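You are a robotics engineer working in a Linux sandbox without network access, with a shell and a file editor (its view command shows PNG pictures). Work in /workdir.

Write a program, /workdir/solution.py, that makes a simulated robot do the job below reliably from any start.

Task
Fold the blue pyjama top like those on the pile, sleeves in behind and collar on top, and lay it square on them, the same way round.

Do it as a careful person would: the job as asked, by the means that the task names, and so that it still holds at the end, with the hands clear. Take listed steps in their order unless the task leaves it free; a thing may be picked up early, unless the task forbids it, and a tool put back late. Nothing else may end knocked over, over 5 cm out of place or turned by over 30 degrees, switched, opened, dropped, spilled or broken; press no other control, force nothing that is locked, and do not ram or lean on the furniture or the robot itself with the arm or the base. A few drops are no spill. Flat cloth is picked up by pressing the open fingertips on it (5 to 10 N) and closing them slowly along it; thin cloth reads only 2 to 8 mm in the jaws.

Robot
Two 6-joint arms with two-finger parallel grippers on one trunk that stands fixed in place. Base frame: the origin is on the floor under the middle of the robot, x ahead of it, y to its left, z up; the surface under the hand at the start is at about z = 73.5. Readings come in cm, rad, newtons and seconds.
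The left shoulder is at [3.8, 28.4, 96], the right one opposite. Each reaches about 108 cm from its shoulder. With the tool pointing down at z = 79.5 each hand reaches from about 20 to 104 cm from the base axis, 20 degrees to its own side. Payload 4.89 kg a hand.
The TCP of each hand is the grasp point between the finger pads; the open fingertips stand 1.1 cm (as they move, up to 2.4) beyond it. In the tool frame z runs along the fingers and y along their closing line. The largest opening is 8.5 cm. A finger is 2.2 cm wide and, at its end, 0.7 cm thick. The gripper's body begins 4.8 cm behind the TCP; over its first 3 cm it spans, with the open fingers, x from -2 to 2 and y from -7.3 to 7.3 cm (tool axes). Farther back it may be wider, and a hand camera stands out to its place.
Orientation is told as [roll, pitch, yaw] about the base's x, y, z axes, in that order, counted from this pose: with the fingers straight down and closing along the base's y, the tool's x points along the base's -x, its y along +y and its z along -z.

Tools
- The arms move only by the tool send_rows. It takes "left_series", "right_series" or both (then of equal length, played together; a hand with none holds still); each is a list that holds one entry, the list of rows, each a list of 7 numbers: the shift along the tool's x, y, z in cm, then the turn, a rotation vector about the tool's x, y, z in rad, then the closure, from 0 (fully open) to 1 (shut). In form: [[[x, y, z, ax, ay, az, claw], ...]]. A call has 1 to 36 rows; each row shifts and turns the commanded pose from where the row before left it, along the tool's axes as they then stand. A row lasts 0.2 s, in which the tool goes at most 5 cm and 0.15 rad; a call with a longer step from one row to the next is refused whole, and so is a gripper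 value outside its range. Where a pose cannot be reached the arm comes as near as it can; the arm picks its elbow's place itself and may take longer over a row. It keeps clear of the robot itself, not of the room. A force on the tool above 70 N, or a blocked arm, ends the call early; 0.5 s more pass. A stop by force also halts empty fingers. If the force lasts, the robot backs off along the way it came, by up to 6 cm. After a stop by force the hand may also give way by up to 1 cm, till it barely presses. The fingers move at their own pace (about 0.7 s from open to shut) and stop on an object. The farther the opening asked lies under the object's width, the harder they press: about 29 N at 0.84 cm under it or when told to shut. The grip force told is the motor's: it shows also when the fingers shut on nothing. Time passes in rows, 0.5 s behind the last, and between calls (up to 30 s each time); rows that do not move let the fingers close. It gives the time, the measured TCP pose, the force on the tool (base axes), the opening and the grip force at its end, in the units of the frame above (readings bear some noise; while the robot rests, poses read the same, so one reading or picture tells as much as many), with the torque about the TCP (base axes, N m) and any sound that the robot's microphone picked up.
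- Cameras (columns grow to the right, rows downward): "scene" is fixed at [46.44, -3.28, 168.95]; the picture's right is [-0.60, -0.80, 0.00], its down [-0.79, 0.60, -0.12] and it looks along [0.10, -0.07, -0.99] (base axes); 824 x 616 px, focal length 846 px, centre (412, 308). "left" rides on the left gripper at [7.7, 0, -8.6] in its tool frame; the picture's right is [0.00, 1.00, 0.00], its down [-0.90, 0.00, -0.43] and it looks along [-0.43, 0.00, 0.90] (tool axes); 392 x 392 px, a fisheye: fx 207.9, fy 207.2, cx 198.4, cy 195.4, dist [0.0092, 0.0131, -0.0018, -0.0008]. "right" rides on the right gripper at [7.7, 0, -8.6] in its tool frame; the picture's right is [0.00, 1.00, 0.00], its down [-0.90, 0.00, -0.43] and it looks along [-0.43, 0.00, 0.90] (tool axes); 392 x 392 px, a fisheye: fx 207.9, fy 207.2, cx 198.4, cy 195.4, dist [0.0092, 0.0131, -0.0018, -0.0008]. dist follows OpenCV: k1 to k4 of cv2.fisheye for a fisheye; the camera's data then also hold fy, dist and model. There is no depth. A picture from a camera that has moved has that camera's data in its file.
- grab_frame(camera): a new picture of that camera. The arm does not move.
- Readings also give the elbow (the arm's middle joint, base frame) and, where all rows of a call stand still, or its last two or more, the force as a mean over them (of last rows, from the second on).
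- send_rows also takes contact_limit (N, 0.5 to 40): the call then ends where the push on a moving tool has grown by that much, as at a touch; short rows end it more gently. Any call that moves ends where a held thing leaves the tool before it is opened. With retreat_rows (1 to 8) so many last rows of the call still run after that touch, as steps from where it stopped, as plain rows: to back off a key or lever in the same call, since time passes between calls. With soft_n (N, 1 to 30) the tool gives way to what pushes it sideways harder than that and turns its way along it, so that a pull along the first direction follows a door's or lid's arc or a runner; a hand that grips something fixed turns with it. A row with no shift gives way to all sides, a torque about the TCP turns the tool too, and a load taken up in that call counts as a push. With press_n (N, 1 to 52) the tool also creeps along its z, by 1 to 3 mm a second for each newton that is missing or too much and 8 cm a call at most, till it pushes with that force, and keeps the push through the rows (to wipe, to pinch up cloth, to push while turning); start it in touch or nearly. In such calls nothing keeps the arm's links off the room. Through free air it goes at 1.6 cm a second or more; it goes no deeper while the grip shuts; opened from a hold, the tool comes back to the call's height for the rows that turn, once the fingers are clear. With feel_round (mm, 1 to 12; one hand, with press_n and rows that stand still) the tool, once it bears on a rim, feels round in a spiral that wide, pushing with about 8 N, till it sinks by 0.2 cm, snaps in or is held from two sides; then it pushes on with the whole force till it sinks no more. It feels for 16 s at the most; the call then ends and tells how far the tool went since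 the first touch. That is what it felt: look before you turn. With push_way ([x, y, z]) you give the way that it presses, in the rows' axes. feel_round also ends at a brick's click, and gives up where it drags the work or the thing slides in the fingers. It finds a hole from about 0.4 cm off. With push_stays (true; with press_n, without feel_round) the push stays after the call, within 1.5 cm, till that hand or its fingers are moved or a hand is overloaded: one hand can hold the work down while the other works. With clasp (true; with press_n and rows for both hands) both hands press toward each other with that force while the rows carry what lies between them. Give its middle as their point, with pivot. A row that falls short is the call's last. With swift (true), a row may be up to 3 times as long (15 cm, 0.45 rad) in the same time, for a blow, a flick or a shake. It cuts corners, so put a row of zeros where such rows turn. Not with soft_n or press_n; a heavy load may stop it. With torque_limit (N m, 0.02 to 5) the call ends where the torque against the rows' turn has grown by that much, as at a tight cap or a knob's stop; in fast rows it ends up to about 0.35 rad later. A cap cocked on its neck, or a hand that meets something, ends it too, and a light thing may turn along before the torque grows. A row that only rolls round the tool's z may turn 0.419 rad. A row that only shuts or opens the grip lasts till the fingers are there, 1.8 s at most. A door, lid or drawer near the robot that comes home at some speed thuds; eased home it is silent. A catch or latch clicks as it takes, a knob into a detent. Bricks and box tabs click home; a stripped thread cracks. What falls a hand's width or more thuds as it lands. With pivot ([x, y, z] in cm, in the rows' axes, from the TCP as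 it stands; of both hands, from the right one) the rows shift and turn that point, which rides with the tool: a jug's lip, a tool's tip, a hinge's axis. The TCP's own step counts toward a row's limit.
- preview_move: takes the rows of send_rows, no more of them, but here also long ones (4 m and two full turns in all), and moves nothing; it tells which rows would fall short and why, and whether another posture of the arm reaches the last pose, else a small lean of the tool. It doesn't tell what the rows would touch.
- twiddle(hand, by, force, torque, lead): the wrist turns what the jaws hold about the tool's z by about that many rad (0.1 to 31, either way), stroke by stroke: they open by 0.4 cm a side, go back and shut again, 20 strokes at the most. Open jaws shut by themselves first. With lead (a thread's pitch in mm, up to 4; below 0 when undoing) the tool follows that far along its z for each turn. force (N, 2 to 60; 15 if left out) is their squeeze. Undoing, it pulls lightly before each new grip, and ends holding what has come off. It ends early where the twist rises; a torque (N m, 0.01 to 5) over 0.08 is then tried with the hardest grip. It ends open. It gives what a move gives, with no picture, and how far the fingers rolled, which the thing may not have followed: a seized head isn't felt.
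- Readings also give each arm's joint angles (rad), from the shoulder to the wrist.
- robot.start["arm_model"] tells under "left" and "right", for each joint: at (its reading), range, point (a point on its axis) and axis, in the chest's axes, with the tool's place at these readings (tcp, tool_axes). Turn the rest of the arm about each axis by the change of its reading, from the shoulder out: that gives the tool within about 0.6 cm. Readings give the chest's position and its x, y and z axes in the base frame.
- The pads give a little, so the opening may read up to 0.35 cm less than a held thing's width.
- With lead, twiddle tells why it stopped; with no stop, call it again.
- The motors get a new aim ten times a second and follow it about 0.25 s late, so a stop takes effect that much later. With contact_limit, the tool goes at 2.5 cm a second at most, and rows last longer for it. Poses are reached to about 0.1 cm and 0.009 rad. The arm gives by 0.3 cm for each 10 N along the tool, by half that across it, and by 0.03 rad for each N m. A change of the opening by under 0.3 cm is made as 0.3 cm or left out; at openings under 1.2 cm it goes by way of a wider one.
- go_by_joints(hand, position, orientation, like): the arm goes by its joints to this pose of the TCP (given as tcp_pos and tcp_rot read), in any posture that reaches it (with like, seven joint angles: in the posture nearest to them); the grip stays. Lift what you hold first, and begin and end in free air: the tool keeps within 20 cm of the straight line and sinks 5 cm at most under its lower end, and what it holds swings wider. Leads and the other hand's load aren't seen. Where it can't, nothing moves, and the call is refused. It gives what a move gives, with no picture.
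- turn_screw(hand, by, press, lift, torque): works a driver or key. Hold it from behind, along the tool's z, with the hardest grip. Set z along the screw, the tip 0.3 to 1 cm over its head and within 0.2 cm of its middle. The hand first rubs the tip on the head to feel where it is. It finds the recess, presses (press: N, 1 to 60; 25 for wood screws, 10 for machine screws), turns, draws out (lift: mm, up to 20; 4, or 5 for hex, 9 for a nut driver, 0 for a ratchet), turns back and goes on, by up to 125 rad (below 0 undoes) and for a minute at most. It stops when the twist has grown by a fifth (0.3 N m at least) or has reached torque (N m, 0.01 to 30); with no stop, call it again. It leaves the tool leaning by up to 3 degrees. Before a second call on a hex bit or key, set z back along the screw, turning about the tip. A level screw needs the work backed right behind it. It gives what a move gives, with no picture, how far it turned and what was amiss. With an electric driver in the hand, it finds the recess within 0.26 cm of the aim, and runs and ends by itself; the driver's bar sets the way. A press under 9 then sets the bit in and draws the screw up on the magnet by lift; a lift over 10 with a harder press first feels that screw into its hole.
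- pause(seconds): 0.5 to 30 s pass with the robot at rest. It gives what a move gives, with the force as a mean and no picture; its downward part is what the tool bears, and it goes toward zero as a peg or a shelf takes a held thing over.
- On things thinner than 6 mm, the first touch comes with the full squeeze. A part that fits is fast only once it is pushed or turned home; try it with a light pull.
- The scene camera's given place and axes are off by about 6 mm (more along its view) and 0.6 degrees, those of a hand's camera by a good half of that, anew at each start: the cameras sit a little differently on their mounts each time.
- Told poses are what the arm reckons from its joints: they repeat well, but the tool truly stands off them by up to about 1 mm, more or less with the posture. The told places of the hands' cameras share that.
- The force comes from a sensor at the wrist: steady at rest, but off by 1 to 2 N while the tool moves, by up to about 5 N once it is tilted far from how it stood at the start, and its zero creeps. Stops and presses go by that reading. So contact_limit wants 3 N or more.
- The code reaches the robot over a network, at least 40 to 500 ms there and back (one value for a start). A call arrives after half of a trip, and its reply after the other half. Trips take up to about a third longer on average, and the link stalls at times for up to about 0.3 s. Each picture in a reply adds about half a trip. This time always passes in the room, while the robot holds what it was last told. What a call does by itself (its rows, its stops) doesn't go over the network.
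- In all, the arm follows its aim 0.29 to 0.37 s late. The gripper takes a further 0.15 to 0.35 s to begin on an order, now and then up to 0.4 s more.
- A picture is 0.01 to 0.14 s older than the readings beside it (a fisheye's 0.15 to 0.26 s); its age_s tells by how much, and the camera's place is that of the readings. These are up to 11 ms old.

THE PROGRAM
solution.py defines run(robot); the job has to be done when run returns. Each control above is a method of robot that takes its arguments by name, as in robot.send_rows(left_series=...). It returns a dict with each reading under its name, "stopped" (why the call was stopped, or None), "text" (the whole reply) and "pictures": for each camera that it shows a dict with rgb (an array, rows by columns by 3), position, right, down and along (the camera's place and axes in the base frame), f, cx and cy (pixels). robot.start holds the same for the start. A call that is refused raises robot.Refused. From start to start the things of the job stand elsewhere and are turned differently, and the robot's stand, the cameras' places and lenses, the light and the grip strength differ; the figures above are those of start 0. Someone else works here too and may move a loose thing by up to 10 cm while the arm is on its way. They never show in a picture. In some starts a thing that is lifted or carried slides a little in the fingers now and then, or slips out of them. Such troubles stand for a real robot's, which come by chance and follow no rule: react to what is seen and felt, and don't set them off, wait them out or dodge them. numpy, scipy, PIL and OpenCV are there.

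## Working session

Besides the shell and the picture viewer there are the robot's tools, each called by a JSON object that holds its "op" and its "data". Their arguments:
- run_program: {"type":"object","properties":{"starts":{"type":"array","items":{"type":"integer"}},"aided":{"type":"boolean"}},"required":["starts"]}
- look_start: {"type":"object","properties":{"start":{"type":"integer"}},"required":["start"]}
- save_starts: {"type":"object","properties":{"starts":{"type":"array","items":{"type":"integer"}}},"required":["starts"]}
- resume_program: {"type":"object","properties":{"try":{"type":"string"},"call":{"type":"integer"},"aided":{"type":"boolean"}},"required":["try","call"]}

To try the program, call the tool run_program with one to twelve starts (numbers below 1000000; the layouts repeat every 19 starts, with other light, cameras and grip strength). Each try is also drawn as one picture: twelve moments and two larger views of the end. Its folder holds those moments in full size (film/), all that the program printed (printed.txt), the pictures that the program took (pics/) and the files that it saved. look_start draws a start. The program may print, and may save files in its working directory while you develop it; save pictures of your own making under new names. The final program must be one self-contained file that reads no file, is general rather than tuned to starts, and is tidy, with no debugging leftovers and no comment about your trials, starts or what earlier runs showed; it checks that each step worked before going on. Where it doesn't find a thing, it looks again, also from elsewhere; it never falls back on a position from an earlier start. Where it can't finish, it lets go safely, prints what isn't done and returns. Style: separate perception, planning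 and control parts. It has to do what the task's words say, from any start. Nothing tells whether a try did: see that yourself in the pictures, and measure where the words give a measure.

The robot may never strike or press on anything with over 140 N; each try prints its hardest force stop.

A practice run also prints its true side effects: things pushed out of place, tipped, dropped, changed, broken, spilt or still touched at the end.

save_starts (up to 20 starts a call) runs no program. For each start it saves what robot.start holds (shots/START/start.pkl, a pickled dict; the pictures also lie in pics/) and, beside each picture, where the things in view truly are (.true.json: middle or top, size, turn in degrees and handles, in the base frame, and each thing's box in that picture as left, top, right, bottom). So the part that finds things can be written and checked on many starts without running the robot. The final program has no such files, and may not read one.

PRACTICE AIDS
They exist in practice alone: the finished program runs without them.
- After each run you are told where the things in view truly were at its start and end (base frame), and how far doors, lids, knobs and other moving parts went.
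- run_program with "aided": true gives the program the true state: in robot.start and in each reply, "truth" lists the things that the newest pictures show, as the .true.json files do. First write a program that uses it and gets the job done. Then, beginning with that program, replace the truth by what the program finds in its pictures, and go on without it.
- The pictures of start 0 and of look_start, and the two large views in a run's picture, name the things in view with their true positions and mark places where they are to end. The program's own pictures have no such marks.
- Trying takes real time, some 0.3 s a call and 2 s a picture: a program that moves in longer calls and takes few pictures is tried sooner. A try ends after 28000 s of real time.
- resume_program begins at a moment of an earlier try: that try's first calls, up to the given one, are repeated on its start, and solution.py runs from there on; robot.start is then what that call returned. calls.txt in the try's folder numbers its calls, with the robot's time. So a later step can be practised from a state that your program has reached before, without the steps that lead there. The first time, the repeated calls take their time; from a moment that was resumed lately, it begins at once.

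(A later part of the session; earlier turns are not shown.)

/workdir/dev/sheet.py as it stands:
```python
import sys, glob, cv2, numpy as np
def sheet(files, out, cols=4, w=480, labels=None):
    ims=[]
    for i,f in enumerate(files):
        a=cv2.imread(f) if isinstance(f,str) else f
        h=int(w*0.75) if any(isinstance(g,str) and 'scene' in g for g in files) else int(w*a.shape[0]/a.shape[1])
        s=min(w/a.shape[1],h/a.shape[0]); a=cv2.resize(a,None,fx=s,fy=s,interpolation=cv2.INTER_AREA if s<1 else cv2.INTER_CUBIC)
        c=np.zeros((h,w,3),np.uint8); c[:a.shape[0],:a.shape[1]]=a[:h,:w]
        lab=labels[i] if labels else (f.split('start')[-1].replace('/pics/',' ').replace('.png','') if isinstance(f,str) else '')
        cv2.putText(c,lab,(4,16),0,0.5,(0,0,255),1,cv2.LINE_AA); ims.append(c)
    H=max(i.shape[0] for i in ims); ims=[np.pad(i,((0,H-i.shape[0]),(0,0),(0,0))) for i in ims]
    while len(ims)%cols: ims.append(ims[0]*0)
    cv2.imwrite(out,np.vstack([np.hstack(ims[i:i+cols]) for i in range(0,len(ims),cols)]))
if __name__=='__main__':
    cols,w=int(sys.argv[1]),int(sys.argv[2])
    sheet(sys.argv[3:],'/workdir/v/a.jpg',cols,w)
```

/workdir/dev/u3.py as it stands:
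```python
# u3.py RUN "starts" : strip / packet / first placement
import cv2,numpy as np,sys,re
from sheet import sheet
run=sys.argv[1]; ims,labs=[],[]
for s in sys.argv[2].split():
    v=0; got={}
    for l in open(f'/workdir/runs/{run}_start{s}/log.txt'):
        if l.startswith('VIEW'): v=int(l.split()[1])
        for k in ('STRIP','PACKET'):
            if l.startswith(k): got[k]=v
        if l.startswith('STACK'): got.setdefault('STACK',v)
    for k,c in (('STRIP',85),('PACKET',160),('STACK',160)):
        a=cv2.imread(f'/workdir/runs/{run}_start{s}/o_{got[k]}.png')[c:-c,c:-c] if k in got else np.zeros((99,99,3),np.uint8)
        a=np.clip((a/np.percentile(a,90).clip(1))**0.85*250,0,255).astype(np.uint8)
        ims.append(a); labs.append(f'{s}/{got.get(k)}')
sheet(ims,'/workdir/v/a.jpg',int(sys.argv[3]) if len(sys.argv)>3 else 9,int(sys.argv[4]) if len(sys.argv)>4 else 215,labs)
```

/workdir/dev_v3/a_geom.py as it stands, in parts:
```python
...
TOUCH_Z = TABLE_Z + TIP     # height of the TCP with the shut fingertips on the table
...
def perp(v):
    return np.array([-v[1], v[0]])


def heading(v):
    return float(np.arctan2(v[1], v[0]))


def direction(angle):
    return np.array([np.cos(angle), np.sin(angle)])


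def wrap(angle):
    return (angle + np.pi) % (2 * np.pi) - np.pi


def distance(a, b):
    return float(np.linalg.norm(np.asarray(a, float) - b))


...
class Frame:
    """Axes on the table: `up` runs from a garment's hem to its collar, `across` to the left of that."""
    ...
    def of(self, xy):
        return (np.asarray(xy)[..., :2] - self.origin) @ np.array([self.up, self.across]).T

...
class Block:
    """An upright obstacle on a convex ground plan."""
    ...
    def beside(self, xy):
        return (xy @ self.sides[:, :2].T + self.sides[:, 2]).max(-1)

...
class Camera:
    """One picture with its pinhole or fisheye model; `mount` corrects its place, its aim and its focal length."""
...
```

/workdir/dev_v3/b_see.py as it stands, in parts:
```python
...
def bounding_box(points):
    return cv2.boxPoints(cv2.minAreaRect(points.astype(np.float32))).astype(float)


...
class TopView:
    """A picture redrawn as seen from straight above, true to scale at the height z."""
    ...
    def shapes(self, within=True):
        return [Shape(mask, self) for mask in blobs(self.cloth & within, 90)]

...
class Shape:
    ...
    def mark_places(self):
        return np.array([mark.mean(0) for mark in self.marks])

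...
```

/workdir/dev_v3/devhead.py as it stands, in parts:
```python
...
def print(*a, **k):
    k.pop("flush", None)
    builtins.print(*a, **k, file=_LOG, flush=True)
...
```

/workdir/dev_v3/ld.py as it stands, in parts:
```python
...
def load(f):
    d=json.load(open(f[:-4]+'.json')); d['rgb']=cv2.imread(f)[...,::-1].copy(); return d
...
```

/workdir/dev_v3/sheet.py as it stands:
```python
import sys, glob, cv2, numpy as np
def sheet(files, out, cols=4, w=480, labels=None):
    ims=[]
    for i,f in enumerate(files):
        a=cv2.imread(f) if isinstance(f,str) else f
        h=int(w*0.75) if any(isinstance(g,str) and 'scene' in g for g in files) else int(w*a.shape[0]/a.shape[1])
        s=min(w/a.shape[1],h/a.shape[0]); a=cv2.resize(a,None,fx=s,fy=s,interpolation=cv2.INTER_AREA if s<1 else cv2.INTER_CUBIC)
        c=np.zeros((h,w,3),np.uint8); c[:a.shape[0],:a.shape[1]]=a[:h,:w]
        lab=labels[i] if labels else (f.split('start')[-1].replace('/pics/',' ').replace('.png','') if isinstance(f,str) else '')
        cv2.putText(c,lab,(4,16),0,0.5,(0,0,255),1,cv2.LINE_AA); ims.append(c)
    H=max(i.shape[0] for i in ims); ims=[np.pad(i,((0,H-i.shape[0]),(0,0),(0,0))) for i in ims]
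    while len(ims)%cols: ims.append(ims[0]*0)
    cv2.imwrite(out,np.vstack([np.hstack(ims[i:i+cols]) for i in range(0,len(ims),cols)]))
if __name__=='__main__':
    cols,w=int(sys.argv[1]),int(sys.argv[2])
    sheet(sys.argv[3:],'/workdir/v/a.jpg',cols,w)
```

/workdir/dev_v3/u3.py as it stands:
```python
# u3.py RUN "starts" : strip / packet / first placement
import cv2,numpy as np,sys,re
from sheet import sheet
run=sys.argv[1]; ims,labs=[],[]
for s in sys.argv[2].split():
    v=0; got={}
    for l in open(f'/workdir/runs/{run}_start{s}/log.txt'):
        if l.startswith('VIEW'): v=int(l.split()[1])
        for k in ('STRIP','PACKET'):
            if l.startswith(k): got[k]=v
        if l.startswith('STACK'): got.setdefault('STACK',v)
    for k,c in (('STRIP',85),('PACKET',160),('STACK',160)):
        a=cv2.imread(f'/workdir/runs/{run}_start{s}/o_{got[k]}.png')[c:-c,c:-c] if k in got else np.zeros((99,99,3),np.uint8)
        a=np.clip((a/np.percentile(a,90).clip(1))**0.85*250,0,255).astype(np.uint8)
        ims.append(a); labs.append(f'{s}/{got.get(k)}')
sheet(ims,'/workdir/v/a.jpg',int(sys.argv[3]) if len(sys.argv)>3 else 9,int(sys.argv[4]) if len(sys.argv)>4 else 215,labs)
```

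View /workdir/v/a.jpg

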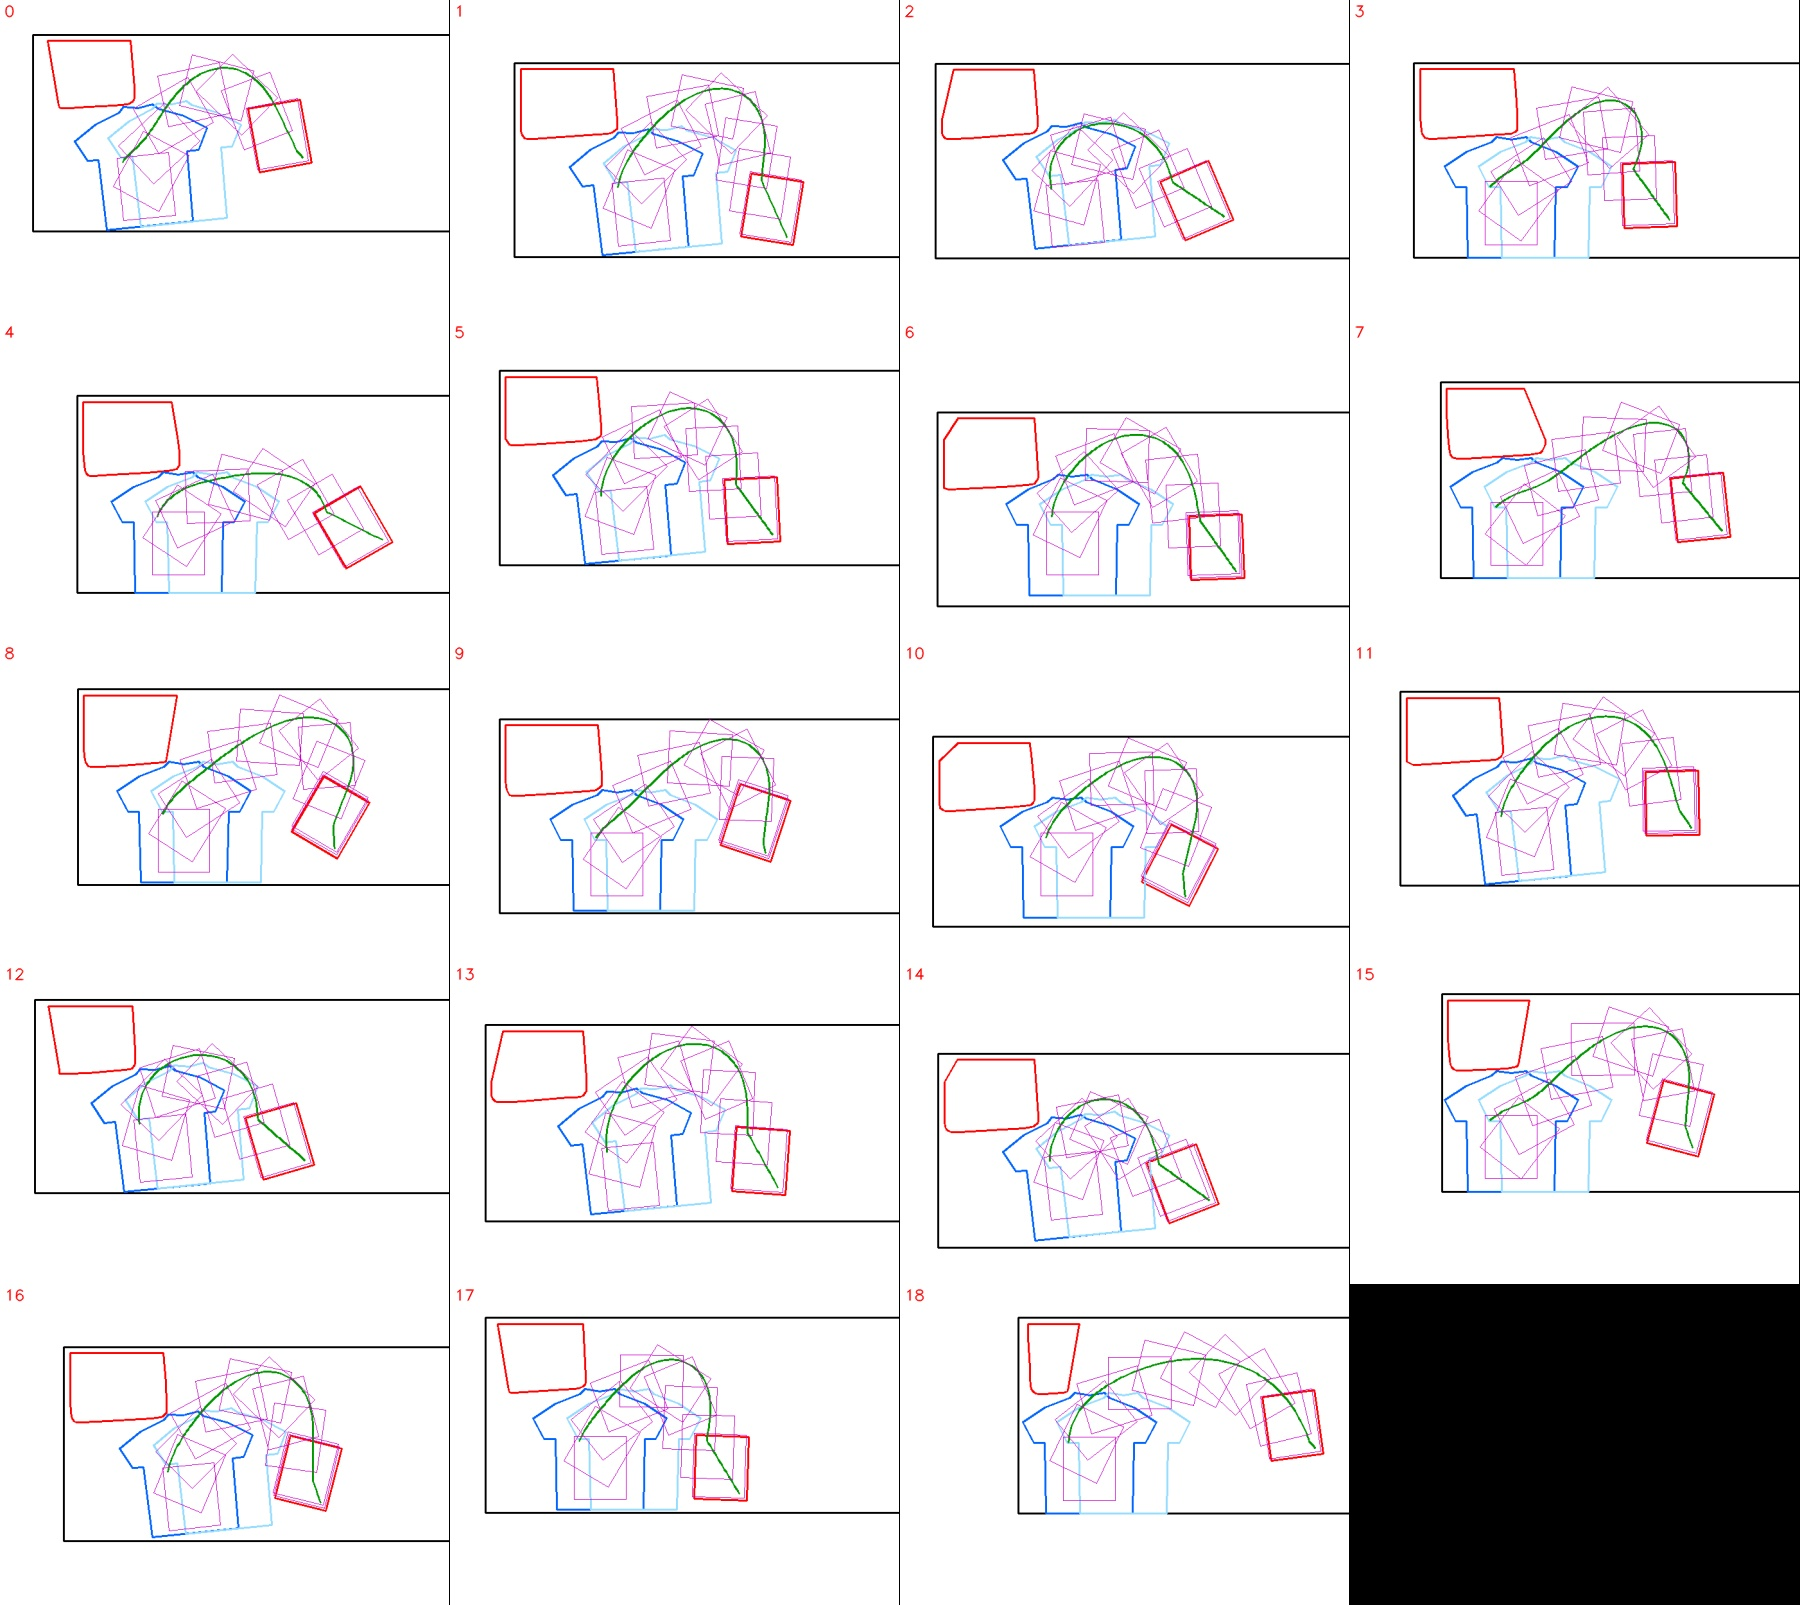

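```bash
cd /workdir/dev; for s in 0 18 15 8 7 5 10 1 13; do echo == $s; grep -E "^(PILE|PACKET)" /workdir/runs/019_start$s/log.txt | tail -2 | cut -c1-120;  awk '/^TOW/{f=1} f' /workdir/runs/019_start$s/log.txt | grep -E "mv|STACK|TRUE" | sed -n '4,6p;10,11p' | cut -c1-300; done; ls /workdir/runs/019_start18/ /workdir/runs/019_start18/film
```

```text
== 0
PACKET [ 59.44 -11.13] -2.82 L 23.2 w 21.4 marks [11.27 -1.34] ['it is not as wide as the others', 'something sticks out
PILE [ 72.02 -53.46] 10.4 22.8 x 18.9 top 78.7 [([72.1, -53.6, 76.6], -80.0), ([72.0, -52.6, 74.5], -82.0)]
  mv t=190.7 w=883 n=2 {'press_n': 7.0} | r [55.53 -3.53 76.89  2.63  0.12 -0.08] g0.43 F[0.2, -0.8, 7.6] 
  mv t=199.0 w=980 n=36  | r [ 76.15 -54.98  90.18  -0.3   -0.17  -0.57] g0.41 F[-0.7, -0.9, 0.1] 
  mv t=200.8 w=1004 n=5  | r [ 63.21 -63.97  82.34  -0.66  -0.37  -0.47] g0.41 F[-0.7, -0.7, -0.4] 
STACK union [-12.65 -10.83] [10.71 11.18] ('miss 1.5', array([-1.17,  0.43]), 'turn 1.1')
TRUE pile [(array([ 0.05, -0.15]), -80.0), (array([0.13, 0.85]), -82.0)] corners [-12.31  -8.19] [  9.22 -10.46] [10.3   7.73] [-10.21  10.63] neck [10.33 -0.71] 77.8 own [7.12 5.85] [ 4.81 -4.4 ] [2.23 2.86] [ 1.21 12.07] top 81.4
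== 18
PACKET [ 60.46 -19.1 ] -3.05 L 22.9 w 19.5 marks [10.71 -1.04] []
PILE [ 69.8  -93.86] 7.1 22.8 x 18.8 top 78.2 [([70.1, -94.0, 76.6], -82.0), ([70.1, -93.2, 74.5], -85.0)]
  mv t=221.2 w=1142 n=2 {'press_n': 7.0} | r [ 58.16 -11.55  76.69  -0.79  -0.     0.  ] g0.72 F[-0.4, -1.1, 6.8] 
  mv t=229.1 w=1238 n=36  | r [ 82.24 -86.12  90.49  -3.    -0.18  -0.19] g0.64 F[-0.3, -0.3, -0.2] 
  mv t=232.3 w=1281 n=12  | r [  60.28 -102.85   82.02   -3.91   -0.41   -0.43] g0.6 F[-0.2, -0.2, -0.1] 
STACK union [-11.25 -12.04] [12.61  9.63] ('miss 7.2', array([ 1.  , -3.03]), 'turn -15.7')
TRUE pile [(array([ 0.28, -0.17]), -82.0), (array([0.38, 0.62]), -85.0)] corners [ 10.68 -11.7 ] [12.46  4.61] [-5.61 10.38] [-11.75  -8.14] neck [10.81 -6.47] 77.7 own [8.22 0.26] [ 4.59 -8.32] [-1.55 -0.99] [5.82 4.03] top 81.4
== 15
PACKET [60.84 -9.34] -2.86 L 23.4 w 21.8 marks [11.52 -0.7 ] ['it is not as wide as the others', 'something sticks out']
PILE [ 65.41 -72.05] -14.6 23.1 x 19.0 top 78.0 [([65.5, -72.1, 76.6], -105.0), ([65.3, -71.9, 74.5], -107.0)]
  mv t=200.8 w=966 n=2 {'press_n': 7.0} | r [57.22 -1.45 76.72  2.59  0.13 -0.08] g0.79 F[-0.2, -1.2, 7.3] 
  mv t=208.8 w=1053 n=36  | r [ 78.51 -74.82  90.72  -0.04  -0.04  -0.55] g0.65 F[0.1, 2.4, -2.7] 
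  mv t=211.9 w=1090 n=12  | r [ 52.74 -77.85  81.67  -1.09  -0.53  -0.28] g0.65 F[0.0, 1.7, -1.9] 
STACK union [-12.6  -11.73] [12.1  13.48] ('miss 2.4', array([ 0.27, -1.06]), 'turn -5.0')
TRUE pile [(array([ 0.1 , -0.03]), -105.0), (array([-0.14,  0.12]), -107.0)] corners [  7.62 -12.97] [11.22  9.53] [ 0.15 15.67] [-12.83  -8.51] neck [11.8  -3.46] 77.2 own [ 7.62 -0.24] [ 4.17 -7.06] [ 4.17 -2.82] [ 1.31 15.57] top 81.0
== 8
PACKET [ 54.98 -18.64] 3.13 L 23.5 w 19.2 marks [11.46 -0.28] []
PILE [ 54.23 -74.33] -31.8 22.9 x 18.9 top 77.8 [([54.3, -74.3, 76.6], -122.0), ([54.1, -73.5, 74.5], -125.0)]
  mv t=204.8 w=1008 n=2 {'press_n': 7.0} | r [ 53.46 -11.01  76.71   2.22   0.     0.01] g0.61 F[-1.8, -0.4, 7.3] 
  mv t=213.5 w=1105 n=36  | r [ 73.15 -80.19  84.21  -0.34  -0.2   -0.57] g0.51 F[-0.6, 0.0, 0.1] 
  mv t=217.4 w=1156 n=15  | r [ 41.09 -74.95  81.51  -1.47  -0.59  -0.06] g0.51 F[-0.5, -0.9, 1.1] 
STACK union [-11.76 -11.08] [11.91  9.44] ('miss 3.4', array([ 0.25, -1.38]), 'turn -7.9')
TRUE pile [(array([0.04, 0.06]), -122.0), (array([-0.55,  0.63]), -125.0)] corners [  9.73 -11.61] [10.6   9.45] [-7.55  9.43] [-11.59  -8.07] neck [11.38 -2.56] 77.8 own [7.43 4.53] [ 5.17 -5.26] [-0.02 -5.44] [4.1 7.4] top 82.3
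== 7
PACKET [ 48.41 -19.8 ] 3.12 L 22.3 w 19.4 marks [9.65 0.16] ['its front is not all on top']
PILE [ 53.96 -78.77] 5.9 22.6 x 18.6 top 77.7 [([53.9, -78.8, 76.6], -84.0), ([53.9, -78.1, 74.5], -87.0)]
  mv t=179.0 w=923 n=2 {'press_n': 7.0} | r [ 47.04 -12.06  76.65  -0.9   -0.    -0.  ] g0.68 F[-0.8, -2.2, 8.0] 
  mv t=186.9 w=1020 n=36  | r [ 56.13 -81.1   88.66  -3.64  -0.29  -0.52] g0.59 F[-1.3, 0.8, -1.5] 
  mv t=188.5 w=1042 n=4  | r [ 44.57 -87.39  81.42  -3.92  -0.42  -0.44] g0.59 F[-0.7, -0.1, -1.4] 
STACK union [-11.16 -11.09] [10.98  9.79] ('miss 2.2', array([ 0.71, -0.96]), 'turn -4.0')
TRUE pile [(array([-0.9 , -0.35]), -85.0), (array([-0.31,  0.5 ]), -87.0)] corners [-9.93 -9.07] [10.4  -9.64] [10.44  9.13] [-9.14 10.24] neck [12.06 -2.16] 77.5 own [8.79 4.05] [ 6.52 -5.79] [ 6.18 -1.64] [ 2.74 -0.84] top 82.1
== 5
PACKET [ 55.02 -15.78] -3.02 L 22.6 w 18.9 marks [11.06 -0.77] ['something sticks out']
PILE [ 52.93 -62.07] 2.7 22.7 x 18.7 top 77.6 [([53.1, -62.0, 76.6], -87.0), ([53.0, -61.6, 74.5], -90.0)]
  mv t=276.5 w=1479 n=2 {'press_n': 7.0} | r [52.59 -8.6  76.69  2.36 -0.    0.  ] g0.72 F[-0.4, -0.4, 6.1] 
  mv t=284.7 w=1547 n=36  | r [ 51.79 -64.35  86.29  -0.75  -0.4   -0.45] g0.67 F[0.5, 1.1, 1.2] 
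  mv t=286.5 w=1561 n=4  | r [ 42.9  -69.97  81.29  -0.85  -0.45  -0.39] g0.67 F[0.4, 1.6, 1.9] 
STACK union [-11.81  -9.83] [10.68 10.72] ('miss 1.3', array([-1.07,  0.02]), 'turn 1.0')
TRUE pile [(array([0.17, 0.06]), -87.0), (array([0.09, 0.46]), -90.0)] corners [-11.17  -8.63] [ 9.7  -9.72] [9.33 9.93] [-11.18  10.2 ] neck [10.37 -0.84] 77.8 own [3.94 6.3 ] [ 5.18 -4.28] [ 0.69 -0.14] [ 0.93 11.97] top 81.2
== 10
PACKET [ 43.82 -16.81] -3.08 L 23.6 w 18.9 marks [11.08 -0.43] []
PILE [ 41.3 -53.8] -26.7 22.5 x 18.6 top 77.4 [([41.4, -53.8, 76.6], -117.0), ([41.2, -53.0, 74.5], -119.0)]
  mv t=253.6 w=1400 n=2 {'press_n': 7.0} | r [41.82 -9.48 76.61  2.27 -0.    0.01] g0.69 F[-1.4, -0.6, 7.6] 
  mv t=261.7 w=1466 n=36  | r [ 56.24 -57.99  87.91  -0.59  -0.33  -0.5 ] g0.59 F[-0.4, -1.3, -1.4] 
  mv t=265.0 w=1499 n=12  | r [ 29.05 -56.09  81.28  -1.39  -0.25  -0.44] g0.59 F[1.2, -0.8, 0.7] 
STACK union [-12.24  -9.51] [11.28 11.24] ('miss 1.3', array([-0.39,  0.74]), 'turn -1.9')
TRUE pile [(array([0.09, 0.04]), -117.0), (array([-0.45,  0.67]), -119.0)] corners [10.05 -9.58] [ 8.09 12.09] [-10.41  10.07] [-11.16  -8.94] neck [10.68  0.84] 77.8 own [4.53 4.77] [ 4.   -2.34] [2.9  0.92] [-0.56  9.03] top 82.0
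== 1
PACKET [ 50.34 -19.6 ] -3.10 L 22.9 w 19.5 marks [11.03 -0.85] []
PILE [ 45.96 -68.75] -8.7 22.6 x 18.7 top 77.4 [([45.9, -68.9, 76.6], -99.0), ([45.7, -69.1, 74.5], -101.0)]
  mv t=228.8 w=1156 n=2 {'press_n': 7.0} | r [ 48.46 -11.89  76.64   2.29   0.     0.  ] g0.72 F[-1.2, -1.7, 7.6] 
  mv t=237.1 w=1255 n=36  | r [ 51.92 -67.96  89.98  -0.83  -0.45  -0.41] g0.6 F[1.2, 0.4, -1.1] 
  mv t=239.5 w=1284 n=7  | r [ 34.34 -74.75  81.16  -1.04  -0.52  -0.31] g0.6 F[1.1, 0.4, 0.2] 
STACK union [-11.35  -9.92] [11.32 10.96] ('miss 0.8', array([-0.21,  0.28]), 'turn -1.7')
TRUE pile [(array([-0.04, -0.16]), -99.0), (array([-0.21, -0.39]), -101.0)] corners [  9.01 -10.22] [ 9.82 10.87] [-10.14  10.34] [-10.8   -8.49] neck [11.64  0.02] 77.5 own [6.29 5.05] [ 5.59 -2.05] [ 0.68 -3.64] [1.26 7.39] top 81.6
== 13
PACKET [ 49.68 -16.65] -2.84 L 23.4 w 20.4 marks [11.26 -0.76] []
PILE [ 50.58 -65.24] -3.7 22.8 x 18.8 top 78.2 [([50.5, -65.3, 76.6], -94.0), ([50.3, -65.3, 74.5], -96.0)]
  mv t=214.9 w=1081 n=2 {'press_n': 7.0} | r [46.08 -9.54 76.87  2.57  0.13 -0.08] g0.68 F[-1.5, -0.3, 6.7] 
  mv t=222.9 w=1184 n=36  | r [ 56.24 -64.13  90.84  -0.71  -0.4   -0.46] g0.53 F[-0.8, -0.3, 0.1] 
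  mv t=225.2 w=1217 n=7  | r [ 39.25 -72.6   82.09  -0.94  -0.48  -0.35] g0.48 F[0.5, 0.5, 1.0] 
STACK union [-13.17 -10.18] [10.77 11.59] ('miss 1.6', array([-1.21, -0.06]), 'turn 1.9')
TRUE pile [(array([-0.08, -0.07]), -94.0), (array([-0.28, -0.08]), -96.0)] corners [  8.85 -10.51] [8.74 9.73] [-9.87 10.74] [-13.09  -7.73] neck [10.98 -2.24] 77.8 own [5.74 5.31] [ 3.56 -3.66] [0.07 3.31] [ 2.64 12.41] top 81.6
/workdir/runs/019_start18/:
calls.txt
cam_1.pkl
cam_10.pkl
cam_2.pkl
cam_3.pkl
cam_4.pkl
cam_5.pkl
cam_6.pkl
cam_7.pkl
cam_8.pkl
cam_9.pkl
film
film.png
log.txt
o_1.png
o_10.png
o_2.png
o_3.png
o_4.png
o_5.png
o_6.png
o_7.png
o_8.png
o_9.png
o_end.png
pics
printed.txt
solution.py

/workdir/runs/019_start18/film:
00_0s.png
01_23s.png
02_39s.png
03_63s.png
04_83s.png
05_105s.png
06_125s.png
07_149s.png
08_185s.png
09_221s.png
10_246s.png
11_281s.png
```

```bash
cd /workdir/dev; python3 u3.py 019 "10 4 5 8 0 6"
```

```text
(no output)
```

View /workdir/v/a.jpg

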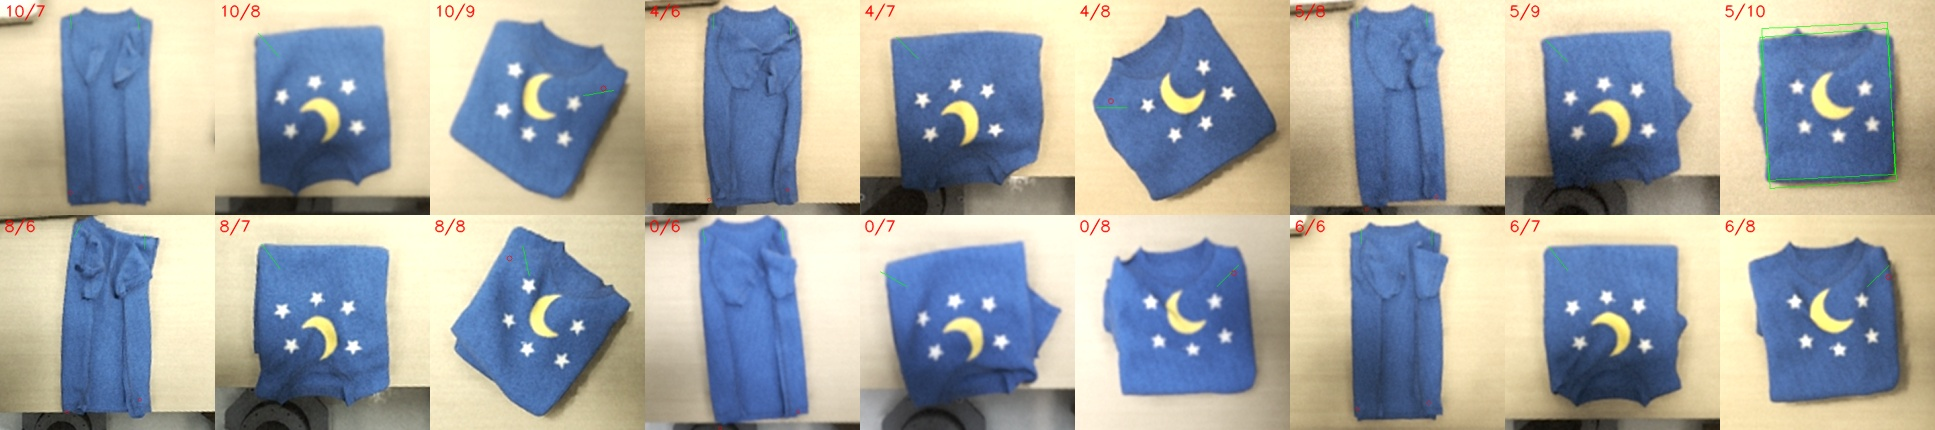

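```bash
cd /workdir/dev; cat > u7.py <<'E'
# u7.py RUN "starts": angle of the print relative to the true pile, in packet view and on the pile
exec(open('a_geom.py').read()); exec(open('b_see.py').read()); import pickle,re,sys
np.set_printoptions(precision=1,suppress=True,linewidth=200)
num=lambda l:[float(x) for x in re.findall(r'-?\d+\.?\d*',l)]
def pang(sh,up):
    st=sh.mark_places()[1:6]; F=Frame(st.mean(0),up); q=F.of(st); q=q[np.argsort(q[:,1])]
    v=(q[4]-q[0])+(q[3]-q[1]); return np.degrees(heading(v))-90
run=sys.argv[1]; res={}
for s in sys.argv[2].split():
    v=0; got={}
    L=open(f'/workdir/runs/{run}_start{s}/log.txt').read().split('\n')
    for l in L:
        if l.startswith('VIEW'): v=int(l.split()[1])
        if l.startswith('PACKET'): got['P']=v; pk=num(l)
        if l.startswith('STACK') and 'S' not in got: got['S']=v; st=num(l)
    pi=[num(l) for l in L if l.startswith('PILE')][-1]; up=direction(np.radians(pi[9]+90))
    cam=lambda k:Camera(pickle.load(open(f'/workdir/runs/{run}_start{s}/cam_{got[k]}.pkl','rb')))
    a=max(TopView(cam('P'),75).shapes(),key=lambda x:-distance(x.centre,pk[:2])); b=max(TopView(cam('S'),79.2).shapes(),key=lambda x:-distance(x.centre,pi[:2]))
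    box=bounding_box(a.outline); ba=min([np.degrees(wrap(heading(x)-pk[2])) for x in box-np.roll(box,1,0)],key=abs)
    res[int(s)]=pang(b,up)
    print(s,'marks',len(a.marks),len(b.marks),'print vs packet frame %.1f box %.1f'%(pang(a,direction(pk[2])),ba),'| print vs pile %.1f logged turn %.1f'%(pang(b,up),st[7]))
pickle.dump(res,open('/tmp/turns.pkl','wb'))
E
python3 u7.py 019 "13 18 2 1 7 15 10 4 5 8 0 6"
```

```text
13 marks 6 6 print vs packet frame -7.7 box -4.0 | print vs pile -5.5 logged turn 1.9
18 marks 6 6 print vs packet frame -1.2 box -0.7 | print vs pile -18.3 logged turn -15.7
2 marks 6 6 print vs packet frame 2.5 box -0.1 | print vs pile 4.8 logged turn 3.4
1 marks 6 6 print vs packet frame -0.6 box -1.4 | print vs pile -2.8 logged turn -1.7
7 marks 6 6 print vs packet frame 1.1 box 1.2 | print vs pile -0.3 logged turn -4.0
15 marks 6 6 print vs packet frame -7.9 box -10.9 | print vs pile -12.3 logged turn -5.0
10 marks 6 6 print vs packet frame 2.2 box 0.2 | print vs pile -0.4 logged turn -1.9
4 marks 6 6 print vs packet frame 2.8 box 1.6 | print vs pile 6.3 logged turn 3.5
5 marks 6 6 print vs packet frame -2.8 box -2.9 | print vs pile -2.6 logged turn 1.0
8 marks 6 6 print vs packet frame 1.2 box 0.7 | print vs pile -6.7 logged turn -7.9
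0 marks 6 6 print vs packet frame -8.0 box -9.5 | print vs pile -8.1 logged turn 1.1
6 marks 6 6 print vs packet frame -2.3 box -1.8 | print vs pile 1.0 logged turn 4.0
```

```bash
cd /workdir/dev; cat > u8.py <<'E'
exec(open('a_geom.py').read()); import pickle
np.set_printoptions(precision=1,suppress=True,linewidth=200)
D=pickle.load(open('/tmp/tows.pkl','rb')); T=pickle.load(open('/tmp/turns.pkl','rb'))
y=np.array([np.degrees(heading(-d['lever']))-T[s] for s,d in D.items()]); print(list(D),y)
def sim(d,b0,b1,mode):
    P=d['P']; a=d['h0']; B=Block(d['plan'],0)
    for p,q in zip(P,P[1:]):
        h=p[2]-TOUCH_Z
        if mode==1: h-=4.2*np.clip(0.5-B.beside(p[:2]-14*direction(a))/10,0,1)
        bar=np.interp((h/14.7)**2,(0,1),(b0,b1))
        if mode==2: bar=b0 if np.argmax(P[:,2])>np.flatnonzero((P==p).all(1))[0] and h<10 else b1
        a+=(q-p)[:2]@perp(direction(a))/bar
    return -np.degrees(a-d['h1'])
for mode in (0,1,2):
  R=[]
  for b0 in (10,12,14,16,18,21,25,30):
    for b1 in (3,5,7,9,11,13,15,18,22):
        r=np.array([sim(d,b0,b1,mode) for d in D.values()])-y; R.append((r.std(),b0,b1,-r.mean(),r-r.mean()))
  for r in sorted(R,key=lambda r:r[0])[:4]: print(mode,'rms %.2f'%r[0],r[1:3],'eq %.1f'%r[3],r[4])
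E
python3 u8.py
```

```text
[13, 18, 2, 1, 7, 15, 10, 4, 5, 8, 0, 6] [45.4 57.4 35.3 41.9 40.  54.6 37.4 35.9 41.  44.3 49.9 37. ]
0 rms 3.17 (30, 7) eq 35.6 [-2.2 -8.4  0.7 -2.2  4.6  2.1  2.5  0.1  0.2  2.2  1.3 -1. ]
0 rms 3.19 (30, 9) eq 39.1 [-1.8 -8.9  1.8 -2.   4.7  0.5  0.9  2.7  0.2  0.4  0.5  0.9]
0 rms 3.44 (25, 9) eq 36.6 [-2.7 -9.4  1.9 -1.4  4.2 -0.   4.3  1.2  0.4  1.6 -0.2  0.2]
0 rms 3.52 (25, 7) eq 33.9 [-3.2 -8.4  0.5 -1.7  4.4  2.   5.3 -1.1  0.3  3.   0.8 -1.7]
1 rms 3.70 (30, 5) eq 33.5 [ -1.4 -10.4   1.3  -1.5   4.4   2.6   1.5  -0.7   0.8   4.3   0.3  -1.2]
1 rms 3.86 (30, 7) eq 38.1 [ -0.3 -11.3   3.5  -1.6   4.8   0.2  -0.5   2.9   1.1  -0.6   0.2   1.7]
1 rms 3.97 (25, 7) eq 35.2 [ -2.  -11.5   2.4  -0.8   4.   -0.    4.5   0.6   0.8   2.9  -0.9   0. ]
1 rms 4.09 (10, 11) eq 33.4 [-5.9 -7.6  1.2 -2.4  5.   0.3  8.  -0.9  0.8  3.1 -0.4 -1.3]
2 rms 3.42 (30, 13) eq 40.5 [-4.7 -7.3  1.2 -1.8  6.2 -0.3  3.5  2.9  0.2  0.2 -0.7  0.7]
2 rms 3.51 (30, 11) eq 37.0 [-5.7 -6.  -0.1 -2.8  6.3  2.   4.9  0.5  0.1  1.5  0.6 -1.2]
2 rms 3.64 (25, 11) eq 35.9 [-5.6 -6.7  0.4 -2.5  5.8  1.3  6.   0.1  0.3  1.9  0.2 -1.1]
2 rms 3.69 (25, 13) eq 38.8 [-4.5 -8.4  2.  -1.5  5.4 -1.3  5.2  2.4  0.6  0.8 -1.3  0.8]
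```

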